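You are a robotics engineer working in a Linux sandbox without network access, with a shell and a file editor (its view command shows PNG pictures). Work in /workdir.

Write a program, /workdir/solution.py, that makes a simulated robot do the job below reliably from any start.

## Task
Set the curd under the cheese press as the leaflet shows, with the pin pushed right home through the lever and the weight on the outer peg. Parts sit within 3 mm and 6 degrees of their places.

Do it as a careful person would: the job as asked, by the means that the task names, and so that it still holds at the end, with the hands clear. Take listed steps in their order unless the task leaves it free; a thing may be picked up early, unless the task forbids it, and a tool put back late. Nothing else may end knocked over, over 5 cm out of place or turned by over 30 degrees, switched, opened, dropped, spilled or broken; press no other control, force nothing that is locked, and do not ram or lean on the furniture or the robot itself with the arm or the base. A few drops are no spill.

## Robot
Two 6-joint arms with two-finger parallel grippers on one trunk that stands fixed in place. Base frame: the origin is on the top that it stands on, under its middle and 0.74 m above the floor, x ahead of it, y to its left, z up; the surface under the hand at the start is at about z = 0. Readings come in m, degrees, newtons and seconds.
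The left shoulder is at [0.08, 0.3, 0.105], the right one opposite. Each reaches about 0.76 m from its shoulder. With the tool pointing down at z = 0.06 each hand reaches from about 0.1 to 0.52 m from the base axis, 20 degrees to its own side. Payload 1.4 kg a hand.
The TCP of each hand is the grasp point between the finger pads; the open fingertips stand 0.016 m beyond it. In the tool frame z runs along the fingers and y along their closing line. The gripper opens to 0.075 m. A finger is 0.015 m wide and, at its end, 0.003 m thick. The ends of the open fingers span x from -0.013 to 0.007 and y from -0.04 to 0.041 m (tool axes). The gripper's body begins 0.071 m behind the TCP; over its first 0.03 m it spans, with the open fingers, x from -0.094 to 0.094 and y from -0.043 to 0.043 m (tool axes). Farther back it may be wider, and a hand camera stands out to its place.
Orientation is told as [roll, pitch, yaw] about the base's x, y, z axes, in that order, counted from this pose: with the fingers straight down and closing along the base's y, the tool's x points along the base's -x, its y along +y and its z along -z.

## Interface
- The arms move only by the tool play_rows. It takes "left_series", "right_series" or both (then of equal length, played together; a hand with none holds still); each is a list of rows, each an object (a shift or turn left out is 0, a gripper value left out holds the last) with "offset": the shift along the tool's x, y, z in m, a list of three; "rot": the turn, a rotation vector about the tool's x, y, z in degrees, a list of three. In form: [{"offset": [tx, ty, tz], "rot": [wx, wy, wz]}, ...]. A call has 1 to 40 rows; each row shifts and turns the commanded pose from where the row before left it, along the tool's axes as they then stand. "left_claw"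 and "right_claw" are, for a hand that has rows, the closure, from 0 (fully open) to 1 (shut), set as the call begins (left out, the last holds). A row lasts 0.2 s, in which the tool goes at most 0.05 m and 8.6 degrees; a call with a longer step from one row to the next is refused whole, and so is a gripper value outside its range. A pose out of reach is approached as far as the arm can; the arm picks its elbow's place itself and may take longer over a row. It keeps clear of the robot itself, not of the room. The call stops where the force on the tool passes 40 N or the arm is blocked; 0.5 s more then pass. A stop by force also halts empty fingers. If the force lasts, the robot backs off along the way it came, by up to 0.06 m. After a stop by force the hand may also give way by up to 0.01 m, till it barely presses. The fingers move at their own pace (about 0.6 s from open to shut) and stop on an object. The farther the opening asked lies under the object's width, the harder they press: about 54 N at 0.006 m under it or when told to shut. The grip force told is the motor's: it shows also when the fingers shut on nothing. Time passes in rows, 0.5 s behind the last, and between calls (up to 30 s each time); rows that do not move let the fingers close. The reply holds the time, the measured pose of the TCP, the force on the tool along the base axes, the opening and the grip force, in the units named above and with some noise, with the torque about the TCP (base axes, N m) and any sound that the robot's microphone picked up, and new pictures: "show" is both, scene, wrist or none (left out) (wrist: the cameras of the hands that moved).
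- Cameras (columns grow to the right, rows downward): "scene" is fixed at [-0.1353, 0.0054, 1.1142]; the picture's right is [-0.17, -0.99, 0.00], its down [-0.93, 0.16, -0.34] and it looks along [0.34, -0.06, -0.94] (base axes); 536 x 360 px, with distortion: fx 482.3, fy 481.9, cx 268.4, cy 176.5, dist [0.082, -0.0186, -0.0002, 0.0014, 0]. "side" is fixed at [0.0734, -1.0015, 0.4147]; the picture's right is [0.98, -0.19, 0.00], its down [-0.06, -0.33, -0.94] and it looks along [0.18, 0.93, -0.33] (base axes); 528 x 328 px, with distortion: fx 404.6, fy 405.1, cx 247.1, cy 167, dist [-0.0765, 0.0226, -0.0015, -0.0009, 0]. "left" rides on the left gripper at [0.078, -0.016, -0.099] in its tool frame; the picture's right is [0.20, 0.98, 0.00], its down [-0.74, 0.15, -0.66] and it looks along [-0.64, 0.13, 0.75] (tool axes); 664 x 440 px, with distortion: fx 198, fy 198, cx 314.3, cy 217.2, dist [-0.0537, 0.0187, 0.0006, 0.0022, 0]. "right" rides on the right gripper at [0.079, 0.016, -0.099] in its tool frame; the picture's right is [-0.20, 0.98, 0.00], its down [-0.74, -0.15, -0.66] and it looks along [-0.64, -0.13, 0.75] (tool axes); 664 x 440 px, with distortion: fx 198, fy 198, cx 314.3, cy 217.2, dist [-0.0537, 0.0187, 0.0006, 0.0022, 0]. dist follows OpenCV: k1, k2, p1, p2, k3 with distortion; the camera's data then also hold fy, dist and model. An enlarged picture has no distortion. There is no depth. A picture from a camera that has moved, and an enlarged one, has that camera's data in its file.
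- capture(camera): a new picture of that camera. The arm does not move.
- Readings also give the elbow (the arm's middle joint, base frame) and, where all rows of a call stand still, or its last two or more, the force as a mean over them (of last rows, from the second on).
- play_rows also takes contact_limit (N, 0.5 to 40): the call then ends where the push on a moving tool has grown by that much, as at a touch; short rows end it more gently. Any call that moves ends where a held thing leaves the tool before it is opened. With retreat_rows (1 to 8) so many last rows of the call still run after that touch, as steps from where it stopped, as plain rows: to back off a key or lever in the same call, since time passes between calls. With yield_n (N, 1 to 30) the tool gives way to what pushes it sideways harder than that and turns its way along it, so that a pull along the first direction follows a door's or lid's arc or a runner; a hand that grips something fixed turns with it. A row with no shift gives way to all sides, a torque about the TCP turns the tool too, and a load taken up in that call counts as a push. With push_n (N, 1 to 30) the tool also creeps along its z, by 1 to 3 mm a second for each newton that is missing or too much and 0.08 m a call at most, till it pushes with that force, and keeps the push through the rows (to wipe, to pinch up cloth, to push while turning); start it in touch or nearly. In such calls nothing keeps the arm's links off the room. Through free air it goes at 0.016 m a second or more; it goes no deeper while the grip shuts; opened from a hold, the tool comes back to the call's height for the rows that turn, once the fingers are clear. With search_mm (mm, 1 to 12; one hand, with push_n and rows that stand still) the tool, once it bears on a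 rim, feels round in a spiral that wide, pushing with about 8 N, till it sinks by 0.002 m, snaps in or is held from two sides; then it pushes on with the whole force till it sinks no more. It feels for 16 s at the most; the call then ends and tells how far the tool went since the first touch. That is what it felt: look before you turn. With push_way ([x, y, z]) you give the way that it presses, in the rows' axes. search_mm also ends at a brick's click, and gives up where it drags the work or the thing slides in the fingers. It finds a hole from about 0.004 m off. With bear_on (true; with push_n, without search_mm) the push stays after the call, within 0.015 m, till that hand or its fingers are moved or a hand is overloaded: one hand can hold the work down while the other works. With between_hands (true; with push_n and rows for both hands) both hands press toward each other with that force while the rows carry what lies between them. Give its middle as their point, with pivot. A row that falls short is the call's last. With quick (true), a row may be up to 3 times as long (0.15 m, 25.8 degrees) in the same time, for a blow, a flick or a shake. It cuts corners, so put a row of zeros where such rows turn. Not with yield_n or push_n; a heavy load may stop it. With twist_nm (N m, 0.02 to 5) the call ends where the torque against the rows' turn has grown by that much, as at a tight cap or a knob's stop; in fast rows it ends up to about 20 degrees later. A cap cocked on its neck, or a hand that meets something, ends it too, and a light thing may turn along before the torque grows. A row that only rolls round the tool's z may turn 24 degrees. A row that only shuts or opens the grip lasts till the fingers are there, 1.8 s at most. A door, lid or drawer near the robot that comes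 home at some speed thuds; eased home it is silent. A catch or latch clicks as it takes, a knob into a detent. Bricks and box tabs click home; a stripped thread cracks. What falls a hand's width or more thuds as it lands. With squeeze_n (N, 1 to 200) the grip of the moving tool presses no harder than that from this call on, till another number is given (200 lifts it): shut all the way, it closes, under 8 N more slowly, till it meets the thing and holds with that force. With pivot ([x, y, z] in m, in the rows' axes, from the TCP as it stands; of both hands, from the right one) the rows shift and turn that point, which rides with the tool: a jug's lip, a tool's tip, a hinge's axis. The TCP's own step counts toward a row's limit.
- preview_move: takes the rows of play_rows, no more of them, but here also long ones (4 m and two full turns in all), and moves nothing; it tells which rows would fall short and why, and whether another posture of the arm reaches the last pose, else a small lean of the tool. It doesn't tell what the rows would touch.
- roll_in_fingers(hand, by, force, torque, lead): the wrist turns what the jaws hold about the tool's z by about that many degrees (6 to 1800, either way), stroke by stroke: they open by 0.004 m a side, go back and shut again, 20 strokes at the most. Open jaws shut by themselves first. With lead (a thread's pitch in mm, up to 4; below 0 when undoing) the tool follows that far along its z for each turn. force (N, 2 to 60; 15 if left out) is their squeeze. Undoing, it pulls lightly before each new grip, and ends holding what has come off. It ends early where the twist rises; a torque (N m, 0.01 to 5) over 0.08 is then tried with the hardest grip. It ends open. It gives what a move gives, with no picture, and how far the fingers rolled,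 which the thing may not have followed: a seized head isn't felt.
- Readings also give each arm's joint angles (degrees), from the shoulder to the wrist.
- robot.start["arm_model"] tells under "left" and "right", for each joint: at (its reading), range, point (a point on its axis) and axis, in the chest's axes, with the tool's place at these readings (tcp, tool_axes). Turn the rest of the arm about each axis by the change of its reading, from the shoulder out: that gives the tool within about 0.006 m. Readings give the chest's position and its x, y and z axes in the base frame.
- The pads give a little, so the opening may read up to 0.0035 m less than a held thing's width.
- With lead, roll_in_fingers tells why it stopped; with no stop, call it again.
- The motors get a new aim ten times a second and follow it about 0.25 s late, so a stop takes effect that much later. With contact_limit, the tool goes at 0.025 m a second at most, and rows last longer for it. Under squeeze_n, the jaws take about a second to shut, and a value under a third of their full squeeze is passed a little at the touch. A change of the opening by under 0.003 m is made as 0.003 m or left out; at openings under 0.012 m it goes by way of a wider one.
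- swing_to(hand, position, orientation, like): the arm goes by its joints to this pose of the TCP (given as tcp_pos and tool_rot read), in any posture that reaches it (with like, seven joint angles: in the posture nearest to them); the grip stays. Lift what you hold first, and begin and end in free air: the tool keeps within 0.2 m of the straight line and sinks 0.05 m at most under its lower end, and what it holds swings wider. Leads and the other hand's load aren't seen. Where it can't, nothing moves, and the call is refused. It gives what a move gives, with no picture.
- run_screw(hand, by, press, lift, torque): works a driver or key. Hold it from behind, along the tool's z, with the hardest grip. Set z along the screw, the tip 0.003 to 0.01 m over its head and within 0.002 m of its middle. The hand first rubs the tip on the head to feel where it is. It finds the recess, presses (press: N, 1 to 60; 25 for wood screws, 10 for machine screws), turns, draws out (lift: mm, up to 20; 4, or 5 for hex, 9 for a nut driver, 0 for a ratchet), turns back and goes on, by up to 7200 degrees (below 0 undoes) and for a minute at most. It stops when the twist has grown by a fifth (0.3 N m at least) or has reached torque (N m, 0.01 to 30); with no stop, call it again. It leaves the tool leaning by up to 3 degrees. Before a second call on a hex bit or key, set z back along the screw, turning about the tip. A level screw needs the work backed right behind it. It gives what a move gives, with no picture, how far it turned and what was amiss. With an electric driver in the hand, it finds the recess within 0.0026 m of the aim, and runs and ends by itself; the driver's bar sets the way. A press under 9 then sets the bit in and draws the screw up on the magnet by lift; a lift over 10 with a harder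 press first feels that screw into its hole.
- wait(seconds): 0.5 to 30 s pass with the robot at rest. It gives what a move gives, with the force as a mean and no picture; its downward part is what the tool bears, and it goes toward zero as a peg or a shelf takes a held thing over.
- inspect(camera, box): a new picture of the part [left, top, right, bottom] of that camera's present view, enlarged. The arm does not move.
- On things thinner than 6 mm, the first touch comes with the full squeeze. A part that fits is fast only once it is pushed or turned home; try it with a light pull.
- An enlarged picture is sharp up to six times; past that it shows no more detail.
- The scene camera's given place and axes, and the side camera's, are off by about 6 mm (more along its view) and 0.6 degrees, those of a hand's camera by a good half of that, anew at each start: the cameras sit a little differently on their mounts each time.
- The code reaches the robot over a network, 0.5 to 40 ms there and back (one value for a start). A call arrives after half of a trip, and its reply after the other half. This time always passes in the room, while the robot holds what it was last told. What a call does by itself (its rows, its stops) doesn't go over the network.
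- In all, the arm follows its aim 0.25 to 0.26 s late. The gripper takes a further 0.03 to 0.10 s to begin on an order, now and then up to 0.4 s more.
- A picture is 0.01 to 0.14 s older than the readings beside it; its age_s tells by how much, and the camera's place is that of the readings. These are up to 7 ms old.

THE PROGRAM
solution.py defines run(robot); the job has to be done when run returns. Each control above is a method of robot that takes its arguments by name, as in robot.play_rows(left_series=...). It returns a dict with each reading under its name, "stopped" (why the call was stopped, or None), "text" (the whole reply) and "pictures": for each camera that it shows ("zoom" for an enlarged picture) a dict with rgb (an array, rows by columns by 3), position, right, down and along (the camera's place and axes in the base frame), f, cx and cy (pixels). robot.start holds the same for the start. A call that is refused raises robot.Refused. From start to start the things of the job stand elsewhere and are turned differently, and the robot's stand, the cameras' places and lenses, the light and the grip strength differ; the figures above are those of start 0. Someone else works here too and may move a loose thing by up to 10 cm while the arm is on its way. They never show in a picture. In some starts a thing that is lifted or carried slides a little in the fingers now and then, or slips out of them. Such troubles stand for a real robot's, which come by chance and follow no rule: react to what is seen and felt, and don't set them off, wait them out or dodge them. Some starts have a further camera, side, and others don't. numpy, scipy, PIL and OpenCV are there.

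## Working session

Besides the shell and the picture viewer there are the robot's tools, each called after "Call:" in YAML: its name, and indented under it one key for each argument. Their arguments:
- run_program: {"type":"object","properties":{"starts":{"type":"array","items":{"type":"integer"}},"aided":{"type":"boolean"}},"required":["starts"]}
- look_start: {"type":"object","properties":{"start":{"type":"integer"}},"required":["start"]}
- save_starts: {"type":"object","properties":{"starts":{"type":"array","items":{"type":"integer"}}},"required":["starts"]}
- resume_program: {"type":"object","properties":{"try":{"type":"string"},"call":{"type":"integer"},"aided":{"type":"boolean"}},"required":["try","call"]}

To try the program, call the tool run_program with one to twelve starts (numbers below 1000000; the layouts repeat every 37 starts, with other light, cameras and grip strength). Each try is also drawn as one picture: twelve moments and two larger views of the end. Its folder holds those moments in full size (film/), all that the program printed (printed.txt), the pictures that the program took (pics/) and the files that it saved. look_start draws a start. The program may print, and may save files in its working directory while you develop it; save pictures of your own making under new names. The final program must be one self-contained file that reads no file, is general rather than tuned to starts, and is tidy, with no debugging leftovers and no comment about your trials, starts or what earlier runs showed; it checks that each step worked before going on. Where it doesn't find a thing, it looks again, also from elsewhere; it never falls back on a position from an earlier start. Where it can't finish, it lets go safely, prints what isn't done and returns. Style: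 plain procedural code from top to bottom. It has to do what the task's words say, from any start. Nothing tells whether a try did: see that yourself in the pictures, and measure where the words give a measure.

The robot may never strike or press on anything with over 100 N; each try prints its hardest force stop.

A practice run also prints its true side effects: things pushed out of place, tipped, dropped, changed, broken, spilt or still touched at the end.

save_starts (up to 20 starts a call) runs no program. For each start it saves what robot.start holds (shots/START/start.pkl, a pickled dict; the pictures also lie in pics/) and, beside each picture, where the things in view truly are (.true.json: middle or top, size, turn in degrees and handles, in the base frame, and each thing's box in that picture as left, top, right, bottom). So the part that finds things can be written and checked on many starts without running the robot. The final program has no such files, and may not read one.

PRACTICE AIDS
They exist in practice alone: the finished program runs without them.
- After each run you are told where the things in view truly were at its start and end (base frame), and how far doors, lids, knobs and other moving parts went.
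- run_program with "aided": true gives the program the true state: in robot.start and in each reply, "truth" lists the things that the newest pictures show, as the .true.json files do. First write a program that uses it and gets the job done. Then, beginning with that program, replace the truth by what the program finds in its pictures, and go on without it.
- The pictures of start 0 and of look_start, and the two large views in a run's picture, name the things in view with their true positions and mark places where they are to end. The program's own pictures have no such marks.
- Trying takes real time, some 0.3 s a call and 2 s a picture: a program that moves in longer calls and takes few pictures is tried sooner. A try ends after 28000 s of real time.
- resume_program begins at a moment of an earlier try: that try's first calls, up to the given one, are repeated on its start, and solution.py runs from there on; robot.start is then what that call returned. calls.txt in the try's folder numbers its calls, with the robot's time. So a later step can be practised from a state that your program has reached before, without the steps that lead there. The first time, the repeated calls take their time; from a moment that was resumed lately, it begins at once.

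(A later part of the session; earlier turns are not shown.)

View /workdir/pics/a.png

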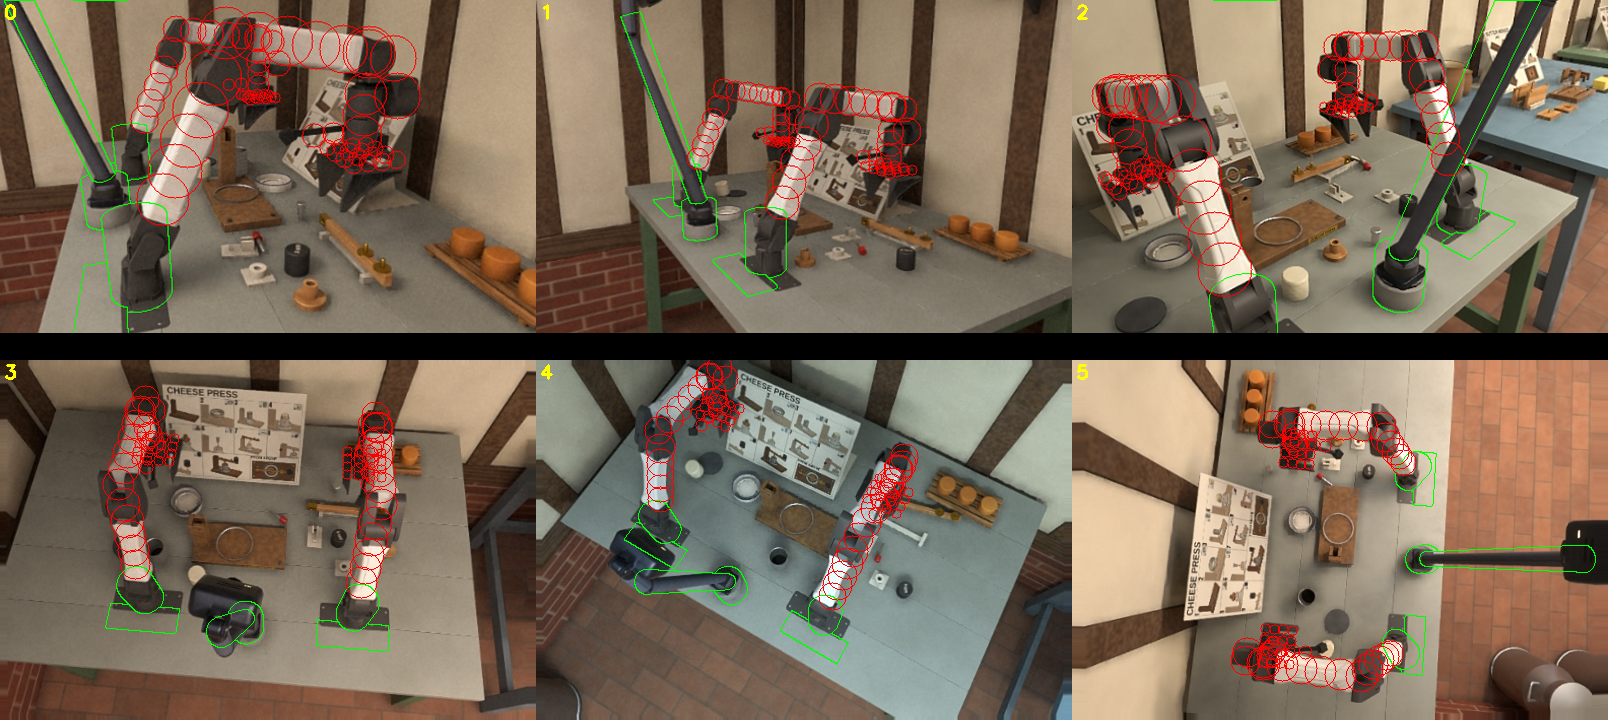

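```bash
cd /workdir; ls; ls src dev runs | head -100; cat src/a_core.py
```

```text
dev
pics
runs
shots
solution.py
src
start0
dev:
ba.py
ba1.pkl
ba2.py
ba3.py
e1.py
e2.py
e3.py
err.py
err2.py
gr.py
gr2.py
kin.py
load.py
mk.sh
mot.py
show.py
tl.py
views8.pkl
vis.py

runs:
002_start1
003_start1
004_start8
005_start8
006_start8
007_start8

src:
a_core.py
b_shapes.py
c_vision.py
"""Assemble the lever cheese press: dish, mould, curd, follower, push rod, lever, pin, weight.

Things are found by fitting their shapes to the pictures. The press serves as the
gauge on which the cameras and the arms' joint errors are calibrated. Units are metres and radians.
"""
import cv2
import numpy as np
from scipy.spatial import ConvexHull
from scipy.spatial.transform import Rotation

MM = 0.001
DEG = np.pi / 180
X, Y, Z = np.eye(3)
HANDS = ("left", "right")


class Trouble(Exception):
    """A step did not work out."""


# ---------------------------------------------------------------- poses (4 x 4, stackable)

def unit(v):
    return v / np.maximum(np.linalg.norm(v, axis=-1, keepdims=True), 1e-12)


def pose(rot=np.eye(3), pos=(0, 0, 0)):
    rot, pos = np.asarray(rot, float), np.asarray(pos, float)
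    out = np.zeros(np.broadcast_shapes(rot.shape[:-2], pos.shape[:-1]) + (4, 4))
    out[..., :3, :3], out[..., :3, 3], out[..., 3, 3] = rot, pos, 1
    return out


def shift(pos):
    return pose(pos=pos)


def turn(axis, angle):
    """Turn about coordinate axis 0, 1 or 2."""
    rot = np.zeros(np.shape(angle) + (3, 3))
    i, j = (axis + 1) % 3, (axis + 2) % 3
    rot[..., axis, axis] = 1
    rot[..., i, i] = rot[..., j, j] = np.cos(angle)
    rot[..., j, i], rot[..., i, j] = np.sin(angle), -np.sin(angle)
    return pose(rot)


def twist(v):
    """Pose from a shift and a rotation vector."""
    v = np.asarray(v, float)
    return pose(Rotation.from_rotvec(v[..., 3:].reshape(-1, 3)).as_matrix().reshape(v.shape[:-1] + (3, 3)), v[..., :3])


def untwist(frame):
    rot = Rotation.from_matrix(frame[..., :3, :3].reshape(-1, 3, 3)).as_rotvec()
    return np.concatenate([frame[..., :3, 3], rot.reshape(frame.shape[:-2] + (3,))], -1)


def inverse(frame):
    rot = np.swapaxes(frame[..., :3, :3], -1, -2)
    return pose(rot, -(rot @ frame[..., :3, 3:])[..., 0])


def carry(frame, points):
    """Points (n x 3) taken through one pose or a stack of poses."""
    return np.asarray(points) @ np.swapaxes(frame[..., :3, :3], -1, -2) + frame[..., None, :3, 3]


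def nudged(frame, v):
    """The pose shifted, and turned about its own origin, along the world's axes."""
    step = twist(v)
    return pose(step[..., :3, :3] @ frame[..., :3, :3], step[..., :3, 3] + frame[..., :3, 3])


def gap_between(frame, goal):
    """The nudge that takes a pose to the goal."""
    return untwist(pose(goal[..., :3, :3] @ np.swapaxes(frame[..., :3, :3], -1, -2), goal[..., :3, 3] - frame[..., :3, 3]))


def grid(*axes):
    return np.stack(np.meshgrid(*axes, indexing="ij"), -1).reshape(-1, len(axes))


def span(half, step):
    return np.arange(-round(half / step), round(half / step) + 1) * step


def spread(along, about, rot=np.eye(3)):
    """Covariance of a nudge from deviations along and about the axes of rot."""
    full = np.kron(np.eye(2), rot)
    return full @ np.diag(np.r_[np.broadcast_to(along, 3), np.broadcast_to(about, 3)] ** 2) @ full.T


# ---------------------------------------------------------------- arm kinematics
# Joints: base yaw, shoulder, elbow, wrist pitch, wrist side (0 in the arm's plane), roll.

SHOULDER = {"left": np.array([0.06, 0.3, 0.105]), "right": np.array([0.06, -0.3, 0.105])}
LINKS = [((0, 0, 0), 2), ((0.02, 0, 0), 1), ((0, 0, 0.264), 1), ((-0.06, 0, 0.245), 1), ((0, 0, 0.074), 0), ((0, 0, 0), 2)]
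TCP = np.array([0.044, 0, 0.1664])
LIMITS = {"left": np.radians([[-173, -88, 20, -88, -88, -118], [148, 118, 175, 88, 88, 118]]),
          "right": np.radians([[-148, -88, 20, -88, -88, -118], [173, 118, 175, 88, 88, 118]])}
DOWN = turn(1, np.pi)
MOUNT = {hand: shift((0.0790, -0.0163 * side, -0.0990)) @ turn(2, (90 - 11.71 * side) * DEG) @ turn(0, -41.04 * DEG)
         for hand, side in zip(HANDS, (1, -1))}


def link_frames(hand, q):
    """Frames of the six links and of the tool."""
    frames, frame = [], shift(SHOULDER[hand])
    for (offset, axis), angle in zip(LINKS, np.moveaxis(q, -1, 0)):
        frame = frame @ shift(offset) @ turn(axis, angle)
        frames.append(frame)
    return frames + [frame @ shift(TCP)]


def solve_joints(hand, tool):
    """Joint angles for tool poses; NaN where a pose is out of reach."""
    upper, fore, kink = 0.264, np.hypot(0.245, 0.06), np.arctan2(0.06, 0.245)
    wrist = tool[..., :3, 3] - tool[..., :3, :3] @ TCP - SHOULDER[hand]
    yaw = np.arctan2(wrist[..., 1], wrist[..., 0])
    rot = turn(2, -yaw) @ tool
    side = -np.arcsin(np.clip(rot[..., 1, 2], -1, 1))
    pitch = np.arctan2(rot[..., 0, 2], rot[..., 2, 2]) % (2 * np.pi)
    rest = turn(0, -side) @ turn(1, -pitch) @ rot
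    out = np.hypot(wrist[..., 0], wrist[..., 1]) - 0.02 - 0.074 * np.sin(pitch)
    up = wrist[..., 2] - 0.074 * np.cos(pitch)
    bend = (out ** 2 + up ** 2 - upper ** 2 - fore ** 2) / (2 * upper * fore)
    elbow = np.where(abs(bend) < 1, np.arccos(np.clip(bend, -1, 1)), np.nan)
    shoulder = np.arctan2(out, up) - np.arctan2(fore * np.sin(elbow), upper + fore * bend)
    return np.stack([yaw, shoulder, elbow + kink, pitch - shoulder - elbow - kink, side,
                     np.arctan2(rest[..., 1, 0], rest[..., 0, 0])], -1)


def read_tool(reply, hand):
    rot = Rotation.from_euler("xyz", reply[hand + "_tool_rot"], degrees=True).as_matrix()
    return pose(rot, reply[hand + "_tcp_pos"]) @ DOWN
```

```bash
cd /workdir; cat src/b_shapes.py; cat src/c_vision.py; cat dev/load.py dev/show.py dev/mk.sh dev/tl.py
```

```text
# ---------------------------------------------------------------- shapes (given in mm)
# A solid is a block, a tube or a convex hull. An edge sample is a row of
# point, tangent, the two faces' normals, rounding radius, and side (for a cylinder's outline).

def block(low, high, colour=None, at=np.eye(4)):
    low, high = np.array(low) * MM, np.array(high) * MM
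    half = abs(high - low) / 2
    planes = np.c_[np.vstack([np.eye(3), -np.eye(3)]), -np.tile(half, 2)]
    return dict(at=at @ shift((low + high) / 2), half=half, planes=planes, size=np.linalg.norm(half), colour=colour)


def tube(outer, inner, bottom, top, colour=None, at=np.eye(4)):
    half = (top - bottom) / 2 * MM
    return dict(at=at @ shift(Z * (top + bottom) / 2 * MM), radii=(outer * MM, inner * MM), half=np.array([outer * MM, outer * MM, half]),
                size=np.hypot(outer * MM, half), colour=colour)


def hull(points):
    points = np.array(points) * MM
    middle = points.mean(0)
    planes = np.unique(ConvexHull(points - middle).equations.round(7), axis=0)
    return dict(at=shift(middle), planes=planes, size=np.linalg.norm(points - middle, axis=1).max(), colour=None)


def rod_between(start, end, radius):
    axis = unit(end - start)
    across = unit(np.cross(axis, Y + 0.01 * X))
    return tube(radius / MM, 0, 0, np.linalg.norm(end - start) / MM, at=pose(np.c_[across, np.cross(axis, across), axis], start))


def placed(solids, frame):
    return [dict(solid, at=frame @ solid["at"]) for solid in solids]


def ray_depth(solid, origins, rays, inset=0.0):
    """Distance along each ray to the solid, shrunk by the inset; infinite for a miss."""
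    rot = solid["at"][:3, :3]
    start, way = (origins - solid["at"][:3, 3]) @ rot, rays @ rot
    if "planes" in solid:
        height = start @ solid["planes"][:, :3].T + solid["planes"][:, 3] + inset
        rate = way @ solid["planes"][:, :3].T + 1e-12
        near = np.where(rate < 0, -height / rate, 0).max(-1).clip(0)
        far = np.where(rate > 0, -height / rate, np.inf).min(-1)
    else:
        outer, inner = solid["radii"]
        ends = [(side * (solid["half"][2] - inset) - start[..., 2]) / (way[..., 2] + 1e-12) for side in (-1, 1)]
        flat = (way[..., :2] ** 2).sum(-1) + 1e-12
        middle = -(start[..., :2] * way[..., :2]).sum(-1) / flat
        miss = (start[..., :2] ** 2).sum(-1) / flat - middle ** 2
        wall, bore = [np.sqrt((r ** 2 / flat - miss).clip(0)) for r in (outer - inset, inner + inset if inner else 0)]
        near = np.maximum(np.minimum(*ends), middle - wall).clip(0)
        near = np.where(abs(near - middle) < bore, middle + bore, near)
        far = np.minimum(np.maximum(*ends), middle + wall)
    return np.where(near < far, near, np.inf)


def distance_to(solid, points):
    """Signed distance of points from a block or a tube."""
    local = (points - solid["at"][:3, 3]) @ solid["at"][:3, :3]
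    if "radii" in solid:
        outer, inner = solid["radii"]
        radius = np.hypot(local[..., 0], local[..., 1])
        beyond = np.stack([np.maximum(radius - outer, inner - radius if inner else -1), abs(local[..., 2]) - solid["half"][2]], -1)
    else:
        beyond = abs(local) - solid["half"]
    return np.linalg.norm(beyond.clip(0), axis=-1) + beyond.max(-1).clip(None, 0)


def skin_points(solid):
    """Points on the outside of a block or a tube."""
    steps = [np.linspace(-half, half, 2 + int(half / (8 * MM))) for half in solid["half"]]
    if "radii" in solid:
        angle, height = grid(np.arange(0, 360, 22.5) * DEG, steps[2]).T
        points = np.c_[solid["radii"][0] * np.cos(angle), solid["radii"][0] * np.sin(angle), height]
    else:
        points = grid(*steps)
    return carry(solid["at"], points)


def edge(start, end, normal_a, normal_b, count, radius=0, side=0):
    start, end = np.array(start) * MM, np.array(end) * MM
    points = start + (np.arange(count)[:, None] + 0.5) / count * (end - start)
    return np.c_[points, np.tile(np.r_[unit(end - start), normal_a, normal_b, radius * MM, side], (count, 1))]


def moved_edges(edges, frame):
    ways = edges[:, 3:12].reshape(-1, 3, 3) @ frame[:3, :3].T
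    return np.c_[carry(frame, edges[:, :3]), ways.reshape(-1, 9), edges[:, 12:]]


def turned_edges(profile, count=48, at=np.eye(4), skip=()):
    """Edges of a turned profile of (radius, height) corners, listed up the outside and in over the top."""
    profile = np.array(profile, float)
    slope = unit(np.diff(profile, axis=0))
    normals = np.c_[slope[:, 1], np.zeros(len(slope)), -slope[:, 0]]
    spins = turn(2, np.arange(count) * 2 * np.pi / count)[:, :3, :3]
    rows = []
    for i, (radius, height) in enumerate(profile[:-1]):
        if i > 0 and i not in skip:
            parts = [spins @ v for v in ((radius * MM, 0, height * MM), Y, normals[i - 1], normals[i])]
            rows.append(np.hstack(parts + [np.zeros((count, 2))]))
        top = profile[i + 1]
        if top[0] == radius and top[1] > height + 3:
            samples = int(np.clip((top[1] - height) / 2, 3, 14))
            rows += [edge((0, 0, height), (0, 0, top[1]), 0 * X, 0 * X, samples, radius, side) for side in (1, -1)]
    return moved_edges(np.vstack(rows), at)


def block_edges(low, high, counts, radius=0):
    """Edges of a block, with so many samples on those along x, y and z."""
    rows, axes = [], np.eye(3)
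    inner = np.array([low, high], float) + [[radius], [-radius]]
    for k, a, b in grid(range(3), range(2), range(2)):
        i, j = (k + 1) % 3, (k + 2) % 3
        corner = inner[a, i] * axes[i] + inner[b, j] * axes[j]
        if counts[k]:
            rows.append(edge(corner + inner[0, k] * axes[k], corner + inner[1, k] * axes[k],
                             (2 * a - 1) * axes[i], (2 * b - 1) * axes[j], counts[k], radius))
    return np.vstack(rows)


def body(edges, solids):
    skin = np.vstack([skin_points(solid) for solid in solids])
    middle = (skin.min(0) + skin.max(0)) / 2
    return dict(edges=np.vstack(edges), solids=solids, skin=skin, middle=middle, size=np.linalg.norm(skin - middle, axis=1).max())


def mouth_edges(radius, face, at):
    """The rims of a countersunk hole along y, on the faces at +-face."""
    return [turned_edges([(radius + 1, face), (radius, face), (radius - 1, face - 1)], 20, at @ turn(0, side * np.pi / 2)) for side in (1, -1)]


def press_body():
    """Origin on the table under the ring's middle; x runs along the lever, away from the post."""
    edges = [block_edges((-125, -65, 0), (155, 65, 20), (40, 20, 0), 2),
             turned_edges([(56, 19), (56, 20), (56, 24), (50.7, 24), (50.7, 20), (50.7, 19)], 60)[:240],
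             block_edges((-119, -19.5, 20), (-75, 19.5, 139), (0, 0, 24), 1.6),
             block_edges((-119, -19.5, 139), (-75, 19.5, 166), (0, 0, 6)),
             edge((-75, -7.5, 139), (-75, 7.5, 139), X, Z, 6),
             edge((-117, -16, 168.3), (-117, 16, 168.3), Z, unit(Z - X), 8)]
    edges += mouth_edges(5.9, 19.5, shift(HINGE))
    solids = [block((-125, -65, 0), (155, 65, 20), "wood"), tube(56, 50.7, 20, 24),
              block((-119, -19.5, 20), (-75, 19.5, 139), "wood"), block((-119, -19.5, 139), (-105.5, 19.5, 167), "wood")]
    for side in (1, -1):
        solids.append(block((-105.5, 7.5 * side, 139), (-75, 19.5 * side, 167), "wood"))
        solids += [tube(8, 0, 20, 26, at=shift((x * MM, 52 * side * MM, 0))) for x in (-112, 142)]
        edges.append(edge((-75, 7.5 * side, 139), (-75, 7.5 * side, 166), X, -side * Y, 8))
        for y, out in ((19.5 * side, side), (7.5 * side, -side)):
            bevel = unit(Z + out * Y)
            edges.append(edge((-102, y - 2 * out, 168.3), (-78, y - 2 * out, 168.3), Z, bevel, 8))
            edges.append(edge((-102, y, 166.2), (-78, y, 166.2), out * Y, bevel, 8))
    return body(edges, solids)


def lever_body():
    """Origin in the middle of the pivot hole; x runs toward the pegs."""
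    edges = [block_edges((-15, -7, -11), (15, 7, 11), (8, 4, 6)), block_edges((15, -7, -11), (230, 7, 11), (40, 0, 0), 1.5),
             block_edges((215, -7, -11), (230, 7, 11), (0, 4, 6), 1.5)] + mouth_edges(5.5, 7, np.eye(4))
    solids = [block((-15, -7, -11), (15, 7, 11), "brass"), block((15, -6.7, -10.7), (229.7, 6.7, 10.7), "beech")]
    for x in PEGS:
        at = shift(x * X)
        edges.append(turned_edges([(0, 11), (15, 11), (15, 14), (4, 14), (4, 27), (2.3, 30), (0, 30)], 24, at, skip=(3, 4)))
        solids += [tube(15, 0, 11, 14, "brass", at), tube(4, 0, 14, 28, None, at)]
    return body(edges, solids)


def blocks_body(blocks, colour):
    edges = [block_edges(low, high, np.clip(np.subtract(high, low) // 5, 0, 16).astype(int)) for low, high in blocks]
    return body(edges, [block(low, high, colour) for low, high in blocks])


HINGE = np.array([-90, 0, 150]) * MM
PEGS = (160 * MM, 215 * MM)
BODIES = {
    "press": press_body(),
    "dish": body([turned_edges([(0, 0), (50, 0), (50, 20.5), (49, 22), (48.4, 22), (47.4, 20.5), (47.4, 3), (34.8, 3), (34.8, 9), (31, 9), (31, 3), (0, 3)],
                               60, skip=(3, 4, 6))],
                 [tube(50, 47.4, 0, 21.5), tube(34.8, 31, 3, 9, "white"), tube(47.4, 0, 0, 3, "white")]),
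    "mould": body([turned_edges([(0, 0), (30, 0), (30, 70), (27, 70), (27, 2), (0, 2)])],
                  [tube(30, 27, 0, 70, "steel"), tube(27, 0, 0, 2, "black")]),
    "curd": body([turned_edges([(0, 0), (23, 0), (25.2, 3.5), (25.2, 44.2), (23, 48), (0, 48)])],
                 [tube(25.2, 0, 3.5, 44.2, "cream"), tube(23, 0, 0, 48, "cream")]),
    "follower": body([turned_edges([(0, 0), (24.5, 0), (26, 1.5), (26, 11.5), (25, 12.5), (12, 12.5), (12, 36), (8.1, 36), (6.6, 34.5), (6.6, 20)], skip=(5,))],
                     [tube(26, 0, 1.5, 11.5, "beech"), tube(24.5, 0, 0, 12.5, "beech"), tube(12, 8.1, 12, 36, "beech"), tube(8.5, 6.6, 12, 34.5)]),
    "rod": body([turned_edges([(0, 0), (5.2, 0), (6, 0.8), (6, 14), (9, 14), (9, 38), (12, 38), (12, 43), (11, 44), (0, 44)], 32, skip=(3, 5))],
                [tube(6, 0, 0.8, 14, "steel"), tube(9, 0, 14, 38, "steel"), tube(12, 0, 38, 43, "steel"), tube(11, 0, 43, 44, "steel")]),
    "lever": lever_body(),
    "pin": body([turned_edges([(0, -20), (8.5, -20), (9.8, -18.7), (9.8, -0.5), (9.3, 0), (4, 0), (4, 41), (2, 47), (0, 47)], 24, skip=(4, 5, 6))],
                [tube(9.8, 0, -18.7, -0.5, "red"), tube(8.5, 0, -20, 0, "red"), tube(4, 0, 0, 42), tube(2, 0, 42, 47)]),
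    "weight": body([turned_edges([(0, 0), (21, 0), (22.5, 1.5), (22.5, 43), (20.5, 45), (0, 45)])],
                   [tube(22.5, 0, 1.5, 43, "black"), tube(20.5, 0, 0, 45, "black")]),
    "slate": body([turned_edges([(0, 0), (44, 0), (44, 7), (0, 7)])], [tube(44, 0, 0, 7, "black")]),
    "lever rest": blocks_body([((-86, -25, 0), (-74, 25, 14)), ((74, -25, 0), (86, 25, 14)), ((-74, -20, 0), (74, -10, 6))], "white"),
    "pin rest": blocks_body([((-22, -35, 0), (22, 35, 5)), ((-11, 5, 5), (-6, 28, 27)), ((6, 5, 5), (11, 28, 27)), ((-5, -20, 5), (5, -12, 13))], "white"),
    "rod rest": body([block_edges((-25, -25, 0), (25, 25, 5), (10, 10, 0)), turned_edges([(0, 5), (13, 5), (13, 20), (6.5, 20), (6.5, 5)], 32)],
                     [block((-25, -25, 0), (25, 25, 5), "white"), tube(13, 6.5, 5, 20, "white")]),
}

# The mast with the robot's head and the arms' feet, in the base frame.
TRUNK = [tube(48, 0, 0, 100, at=shift((0, 0, 0))), rod_between(np.array([0, 0, 0.1]), np.array([-0.15, 0, 0.6]), 0.024)]
TRUNK += [block((-36, y - 100, 0), (36, y + 100, 8)) for y in (300, -300)]
COLUMNS = {hand: tube(48, 0, 0, 140, at=shift(SHOULDER[hand] * (1, 1, 0))) for hand in HANDS}

FINGER = [(16, -4, 2), (12, -8, 2.5), (0, -19, 4.5), (-15, -34, 7.5), (-31, -50, 14), (-40, -65, 18), (-51, -94, 23), (-62, -94, 23)]


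def finger_section(z):
    """Rear edge and thickness of a finger at a height along the tool, in mm; its front edge is at x = 6.5."""
    table = np.array(FINGER[::-1], float)
    return np.interp(z, table[:, 0], table[:, 1]), np.interp(z, table[:, 0], table[:, 2])


def finger_hulls(side):
    return [hull([(x, side * y, z) for z, rear, thick in rows for x in (rear - 1, 7.5) for y in (-0.7, thick + 1)])
            for rows in ([(17, -4, 2)] + FINGER[1:4], FINGER[3:5], FINGER[4:])]


def finger_balls():
    """Balls (x, y, z, radius) that fill the finger on the +y side when the gripper is shut."""
    balls = []
    for z in (14.7, 11, 7, 2, -4, -11, -19, -28, -38, -50):
        rear, thick = finger_section(z)
        radius = thick / 2
        count = min(6, 2 + int((6.5 - rear) / max(2 * radius, 6)))
        balls += [(x, radius, z, radius) for x in np.linspace(rear + radius, 6.5 - radius, count)]
    return np.array(balls) * MM


FINGER_HULLS = {side: finger_hulls(side) for side in (1, -1)}
FINGER_BALLS = finger_balls()
PALM = [block((-94, -50, -86), (8, 50, -60)), tube(32, 0, -200, -86, at=shift((-0.044, 0, 0)))]
PALM_BALLS = np.array([(x, y, -73, 16) for x in (-82, -56, -30, -4) for y in (-48, -16, 16, 48)]
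                      + [(-44, 0, z, 36) for z in (-105, -140, -175)] + [(x, 0, -113, 20) for x in (10, 45)]) * MM
LINK_BALLS = {1: np.array([(0, 0, z, 42) for z in range(60, 280, 50)]) * MM,
              2: np.array([(-60, 0, z, 38) for z in range(10, 260, 47)]) * MM,
              3: np.array([(0, 0, 0, 42), (-45, 0, 10, 38), (-60, 0, 72, 40)]) * MM}


# ---------------------------------------------------------------- pictures
# A view is a pinhole picture with its camera's pose ("at") and the solids that may hide things in it.

def camera_pose(picture):
    return pose(Rotation.from_matrix(np.c_[picture["right"], picture["down"], picture["along"]]).as_matrix(), picture["position"])


def make_view(picture, at, hiders):
    rgb, focal = picture["rgb"], picture["f"]
    if picture.get("dist") is not None:
        lens = [np.array([[focal, 0, picture["cx"]], [0, fy, picture["cy"]], [0, 0, 1]]) for fy in (picture.get("fy", focal), focal)]
        maps = cv2.initUndistortRectifyMap(lens[0], np.array(picture["dist"]), None, lens[1], rgb.shape[1::-1], cv2.CV_32FC1)
        rgb = cv2.remap(rgb, *maps, cv2.INTER_LINEAR, borderMode=cv2.BORDER_REPLICATE)
    return dict(rgb=rgb, log=np.log(rgb.astype(np.float32) + 12), f=focal, centre=np.array([picture["cx"], picture["cy"]]),
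                at=at, hiders=hiders, cache={})


def pixels(view, points):
    local = (points - view["at"][:3, 3]) @ view["at"][:3, :3]
    return view["f"] * local[..., :2] / np.maximum(local[..., 2:], 1e-3) + view["centre"]


def rays_through(view, pixel):
    flat = (pixel - view["centre"]) / view["f"]
    return unit(np.concatenate([flat, np.ones_like(flat[..., :1])], -1)) @ view["at"][:3, :3].T


def in_picture(view, pixel):
    return (pixel > 3).all(-1) & (pixel < np.subtract(view["rgb"].shape[1::-1], 4)).all(-1)


def pixel_size(view, point):
    return max((point - view["at"][:3, 3]) @ view["at"][:3, 2], 0.03) / view["f"]


def sample(image, pixel):
    """Values of an image at any array of pixels."""
    flat = pixel.reshape(-1, 2).astype(np.float32)
    rows = np.resize(flat, (len(flat) // 1000 + 1, 1000, 2))
    values = cv2.remap(image, rows, None, cv2.INTER_LINEAR, borderMode=cv2.BORDER_REPLICATE)
    return values.reshape((-1,) + image.shape[2:])[:len(flat)].reshape(pixel.shape[:-1] + image.shape[2:])


def in_sight(eye, points, solids, inset=0.3 * MM):
    """Which points no solid hides from the eye."""
    rays, length = unit(eye - points), np.linalg.norm(eye - points, axis=-1)
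    free = np.ones(points.shape[:-1], bool)
    for solid in solids:
        away = solid["at"][:3, 3] - points
        near = (away ** 2).sum(-1) - np.clip((away * rays).sum(-1), 0, None) ** 2 < solid["size"] ** 2
        if near.any():
            free[near] &= ray_depth(solid, points[near], rays[near], inset) > length[near]
    return free


def outline(view, shape, frame, others):
    """The edge samples that a view should show: points, pixels, pixel normals and weights."""
    eye = view["at"][:3, 3]
    edges = moved_edges(shape["edges"], frame)
    point, tangent, normal_a, normal_b = edges[:, 0:3], edges[:, 3:6], edges[:, 6:9], edges[:, 9:12]
    radius, side = edges[:, 12:13], edges[:, 13:14]
    sight = point - eye
    square = sight - tangent * (sight * tangent).sum(1, keepdims=True)
    across = unit(np.cross(tangent, square))
    across *= np.where(side != 0, side, np.sign((across * (normal_a + normal_b)).sum(1, keepdims=True) + 1e-9))
    near = np.minimum(radius / np.linalg.norm(square, axis=1, keepdims=True), 0.99)
    points = point + radius * (across * np.sqrt(1 - near ** 2) - near * unit(square))
    front_a, front_b = (sight * normal_a).sum(1) < 0, (sight * normal_b).sum(1) < 0
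    rim = (side[:, 0] != 0) | (front_a != front_b)
    keep = (rim | (front_a & front_b & (radius[:, 0] == 0))) & in_picture(view, pixels(view, points))
    points, tangent, rim = points[keep], tangent[keep], rim[keep]
    probes = points + 0.2 * MM * across[keep] * rim[:, None] + MM * unit(eye - points)
    keep = in_sight(eye, probes, placed(shape["solids"], frame) + others + view["hiders"])
    points, tangent, rim = points[keep], tangent[keep], rim[keep]
    pixel = pixels(view, points)
    way = unit(pixels(view, points + 0.1 * MM * tangent) - pixel)
    return points, pixel, way[:, ::-1] * (1, -1), np.where(rim, 1.0, 0.5)


def edge_field(view, blur):
    """Direction of the picture's edges (doubled angle), with their contrast levelled."""
    key = ("field", blur)
    if key not in view["cache"]:
        fine = max(0.8, blur / 4)
        image = cv2.GaussianBlur(view["log"], (0, 0), fine)
        light = image.mean(2, keepdims=True)
        image = np.dstack([light, 2 * (image - light)])
        dx, dy = [cv2.Sobel(image, cv2.CV_32F, *order) * fine / 4 for order in ((1, 0), (0, 1))]
        xx, yy, xy = (dx * dx).sum(2), (dy * dy).sum(2), (dx * dy).sum(2)
        field = np.dstack([xx - yy, 2 * xy]) / (xx + yy + 0.1 ** 2)[..., None]
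        view["cache"][key] = cv2.GaussianBlur(field, (0, 0), blur) * (0.7 + 0.7 * blur / fine)
    return view["cache"][key]


def edge_match(view, pixel, normal, blur):
    field = sample(edge_field(view, float(np.round(np.clip(blur, 1, 12)))), pixel)
    value = field[..., 0] * (normal[:, 0] ** 2 - normal[:, 1] ** 2) + field[..., 1] * 2 * normal[:, 0] * normal[:, 1]
    return np.minimum(value, 1) * in_picture(view, pixel)


def nearest_edges(view, pixel, normal, reach):
    """Offset to the best edge within reach along each normal, and how clear that edge is."""
    step = max(1, round(reach / 8))
    count = int(np.ceil(reach / step)) + 1
    if ("soft", step) not in view["cache"]:
        view["cache"]["soft", step] = cv2.GaussianBlur(view["log"], (0, 0), 0.7 * step)
    offsets = np.arange(-count - 1, count + 2)
    line = pixel[:, None] + step * offsets[:, None] * normal[:, None]
    beside = step * normal[:, None, ::-1] * (1, -1)
    profile = sum(sample(view["cache"]["soft", step], line + k * beside) for k in (-2, 0, 2)) / 3
    change = profile[:, 2:] - profile[:, :-2]
    light = change.mean(2)
    strength = np.sqrt(light ** 2 + 4 * ((change - light[..., None]) ** 2).sum(2))
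    before, here, after = strength[:, :-2], strength[:, 1:-1], strength[:, 2:]
    offsets = offsets[2:-2]
    merit = ((here >= before) & (here > after)) * here / (here + 0.15) * np.exp(-0.5 * (offsets / (0.6 * count)) ** 2)
    best = np.arange(len(pixel)), merit.argmax(1)
    fraction = 0.5 * (before - after)[best] / np.minimum((before - 2 * here + after)[best], -1e-6)
    clear = (merit[best] > 0) * np.clip((here[best] - 0.025) / 0.1, 0, 1)
    return (offsets[best[1]] + fraction.clip(-1, 1)) * step, clear


def fit_pose(shape, frame, views, others, prior, reaches, slack=0.0):
    """Pull a shape onto the edges in the views.

    The prior is a pose and its covariance; each view may also be off by the slack.
    Gives the pose, what the edges alone tell of it (an information matrix), and the share of edges found.
    """
    size = 6 + 2 * len(views)
    stiff = np.eye(size) / max(slack, 1e-6) ** 2
    stiff[:6, :6] = np.linalg.inv(prior[1])
    drift = np.zeros((len(views), 2))
    for reach in reaches:
        seen = []
        for k, view in enumerate(views):
            points, pixel, normal, weight = outline(view, shape, frame, others)
            if len(points) >= 8:
                scale = pixel_size(view, points.mean(0))
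                pixel = pixel + drift[k] / scale
                offset, clear = nearest_edges(view, pixel, normal, max(reach / scale, 2))
                seen.append((k, view, carry(inverse(frame), points), normal, (pixel * normal).sum(1) + offset, weight, clear, scale))
        for _ in range(3):
            told, pull, found, total = np.zeros((size, size)), np.zeros(size), 0, 1e-9
            for k, view, local, normal, aim, weight, clear, scale in seen:
                points = carry(frame, local)
                error = ((pixels(view, points) + drift[k] / scale) * normal).sum(1) - aim
                eye = (points - view["at"][:3, 3]) @ view["at"][:3, :3]
                slope = view["f"] / eye[:, 2:] * np.c_[normal, -(normal * eye[:, :2]).sum(1) / eye[:, 2]] @ view["at"][:3, :3].T
                rows = np.zeros((len(points), size))
                rows[:, :6] = np.c_[slope, np.cross(points - frame[:3, 3], slope)]
                rows[:, 6 + 2 * k:8 + 2 * k] = normal / scale
                noise = max(0.6, reach / scale / 2.5)
                trust = weight * clear / (1 + (error / noise) ** 2) ** 2 / noise ** 2 / 5
                told += rows.T @ (trust[:, None] * rows)
                pull += rows.T @ (trust * error)
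                found += (weight * (clear > 0.1) * (abs(error) < max(1, 0.35 * MM / scale))).sum()
                total += weight.sum()
            step = -np.linalg.solve(told + stiff, pull + stiff @ np.r_[gap_between(prior[0], frame), drift.ravel()])
            frame, drift = nudged(frame, step[:6]), drift + step[6:].reshape(-1, 2)
    told = told[:6, :6] - told[:6, 6:] @ np.linalg.solve((told + stiff)[6:, 6:], told[6:, :6])
    return frame, told, found / max(total, 20)


import glob, pickle, sys, time
for _f in sorted(glob.glob('/workdir/src/[a-y]_*.py')): exec(compile(open(_f).read(), _f, 'exec'))
from show import sheet
from tl import truth
np.set_printoptions(precision=2,suppress=True,linewidth=170)
def draw(v, shape, frame, others=[], scale=1, img=None, col=(0,255,0)):
    im = cv2.resize(v['rgb'], None, fx=scale, fy=scale, interpolation=cv2.INTER_CUBIC) if img is None else img
    _, u, n, w = outline(v, shape, frame, others)
    for a, b, s in zip(u, n, w):
        p = (a + 0.5) * scale - 0.5; t = np.array([b[1], -b[0]]) * 1.5
        cv2.line(im, tuple(np.round((p - t) * 8).astype(int)), tuple(np.round((p + t) * 8).astype(int)), col if s==1 else (0, 200, 255), 1, cv2.LINE_AA, 3)
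    return im
def mask(v, solids, img=None):
    H,W=v['rgb'].shape[:2]; u=grid(np.arange(H),np.arange(W))[:,::-1]; r=rays_through(v,u); e=v['at'][:3,3]
    d=np.array([ray_depth(s,e,r) for s in solids]); m=np.where(np.isfinite(d.min(0)),d.argmin(0)+1,0).reshape(H,W)
    im=(v['rgb'] if img is None else img).copy(); b=(m!=np.roll(m,1,0))|(m!=np.roll(m,1,1)); im[b]=(0,255,0); return im
def start(s): return pickle.load(open(f'/workdir/shots/{s}/start.pkl','rb'))
import cv2, numpy as np
def sheet(ims, name, cols=3, w=None, labels=None):
    out=[]
    w=w or ims[0].shape[1]; h=int(round(w*max(i.shape[0]/i.shape[1] for i in ims)))
    for k,im in enumerate(ims):
        s=w/im.shape[1]
        t=cv2.resize(im,None,fx=s,fy=s,interpolation=cv2.INTER_AREA if s<1 else cv2.INTER_CUBIC)
        c=np.zeros((h,w,3),np.uint8); c[:min(h,t.shape[0]),:min(w,t.shape[1])]=t[:h,:w]
        cv2.putText(c,str(labels[k] if labels else k),(4,18),0,0.6,(255,255,0),2); out.append(c)
    while len(out)%cols: out.append(np.zeros_like(out[0]))
    cv2.imwrite('/workdir/pics/'+name+'.png',np.vstack([np.hstack(out[i:i+cols]) for i in range(0,len(out),cols)])[:,:,::-1])
#!/bin/bash
cd /workdir/dev; cat "$@" | grep -v '^from \(kin\|mot\|geo\|vis\) import' > ../solution.py
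import json,glob,os
def truth(s):
    d={}
    for f in glob.glob(f'/workdir/shots/{s}/pics/*.true.json'):
        for t in json.load(open(f))['things']:
            d[t['name']]=t
    return d
if __name__=='__main__':
    for n in ['whey dish','cheese mould','cheese curd','wooden follower','push rod','press lever','pivot pin','iron weight']:
        print(n)
        for s in range(20):
            t=truth(s).get(n)
            print('  ',s,*( [t['centre'],t['size'] if s==0 or t['size']!=p else '',t['yaw'],t['tilt'],t['foot_top_z']] if t else ['-']), end=';' if s%2==0 else '\n')
            if t: p=t['size']
    print(set(k for s in range(20) for k in truth(s)))
```

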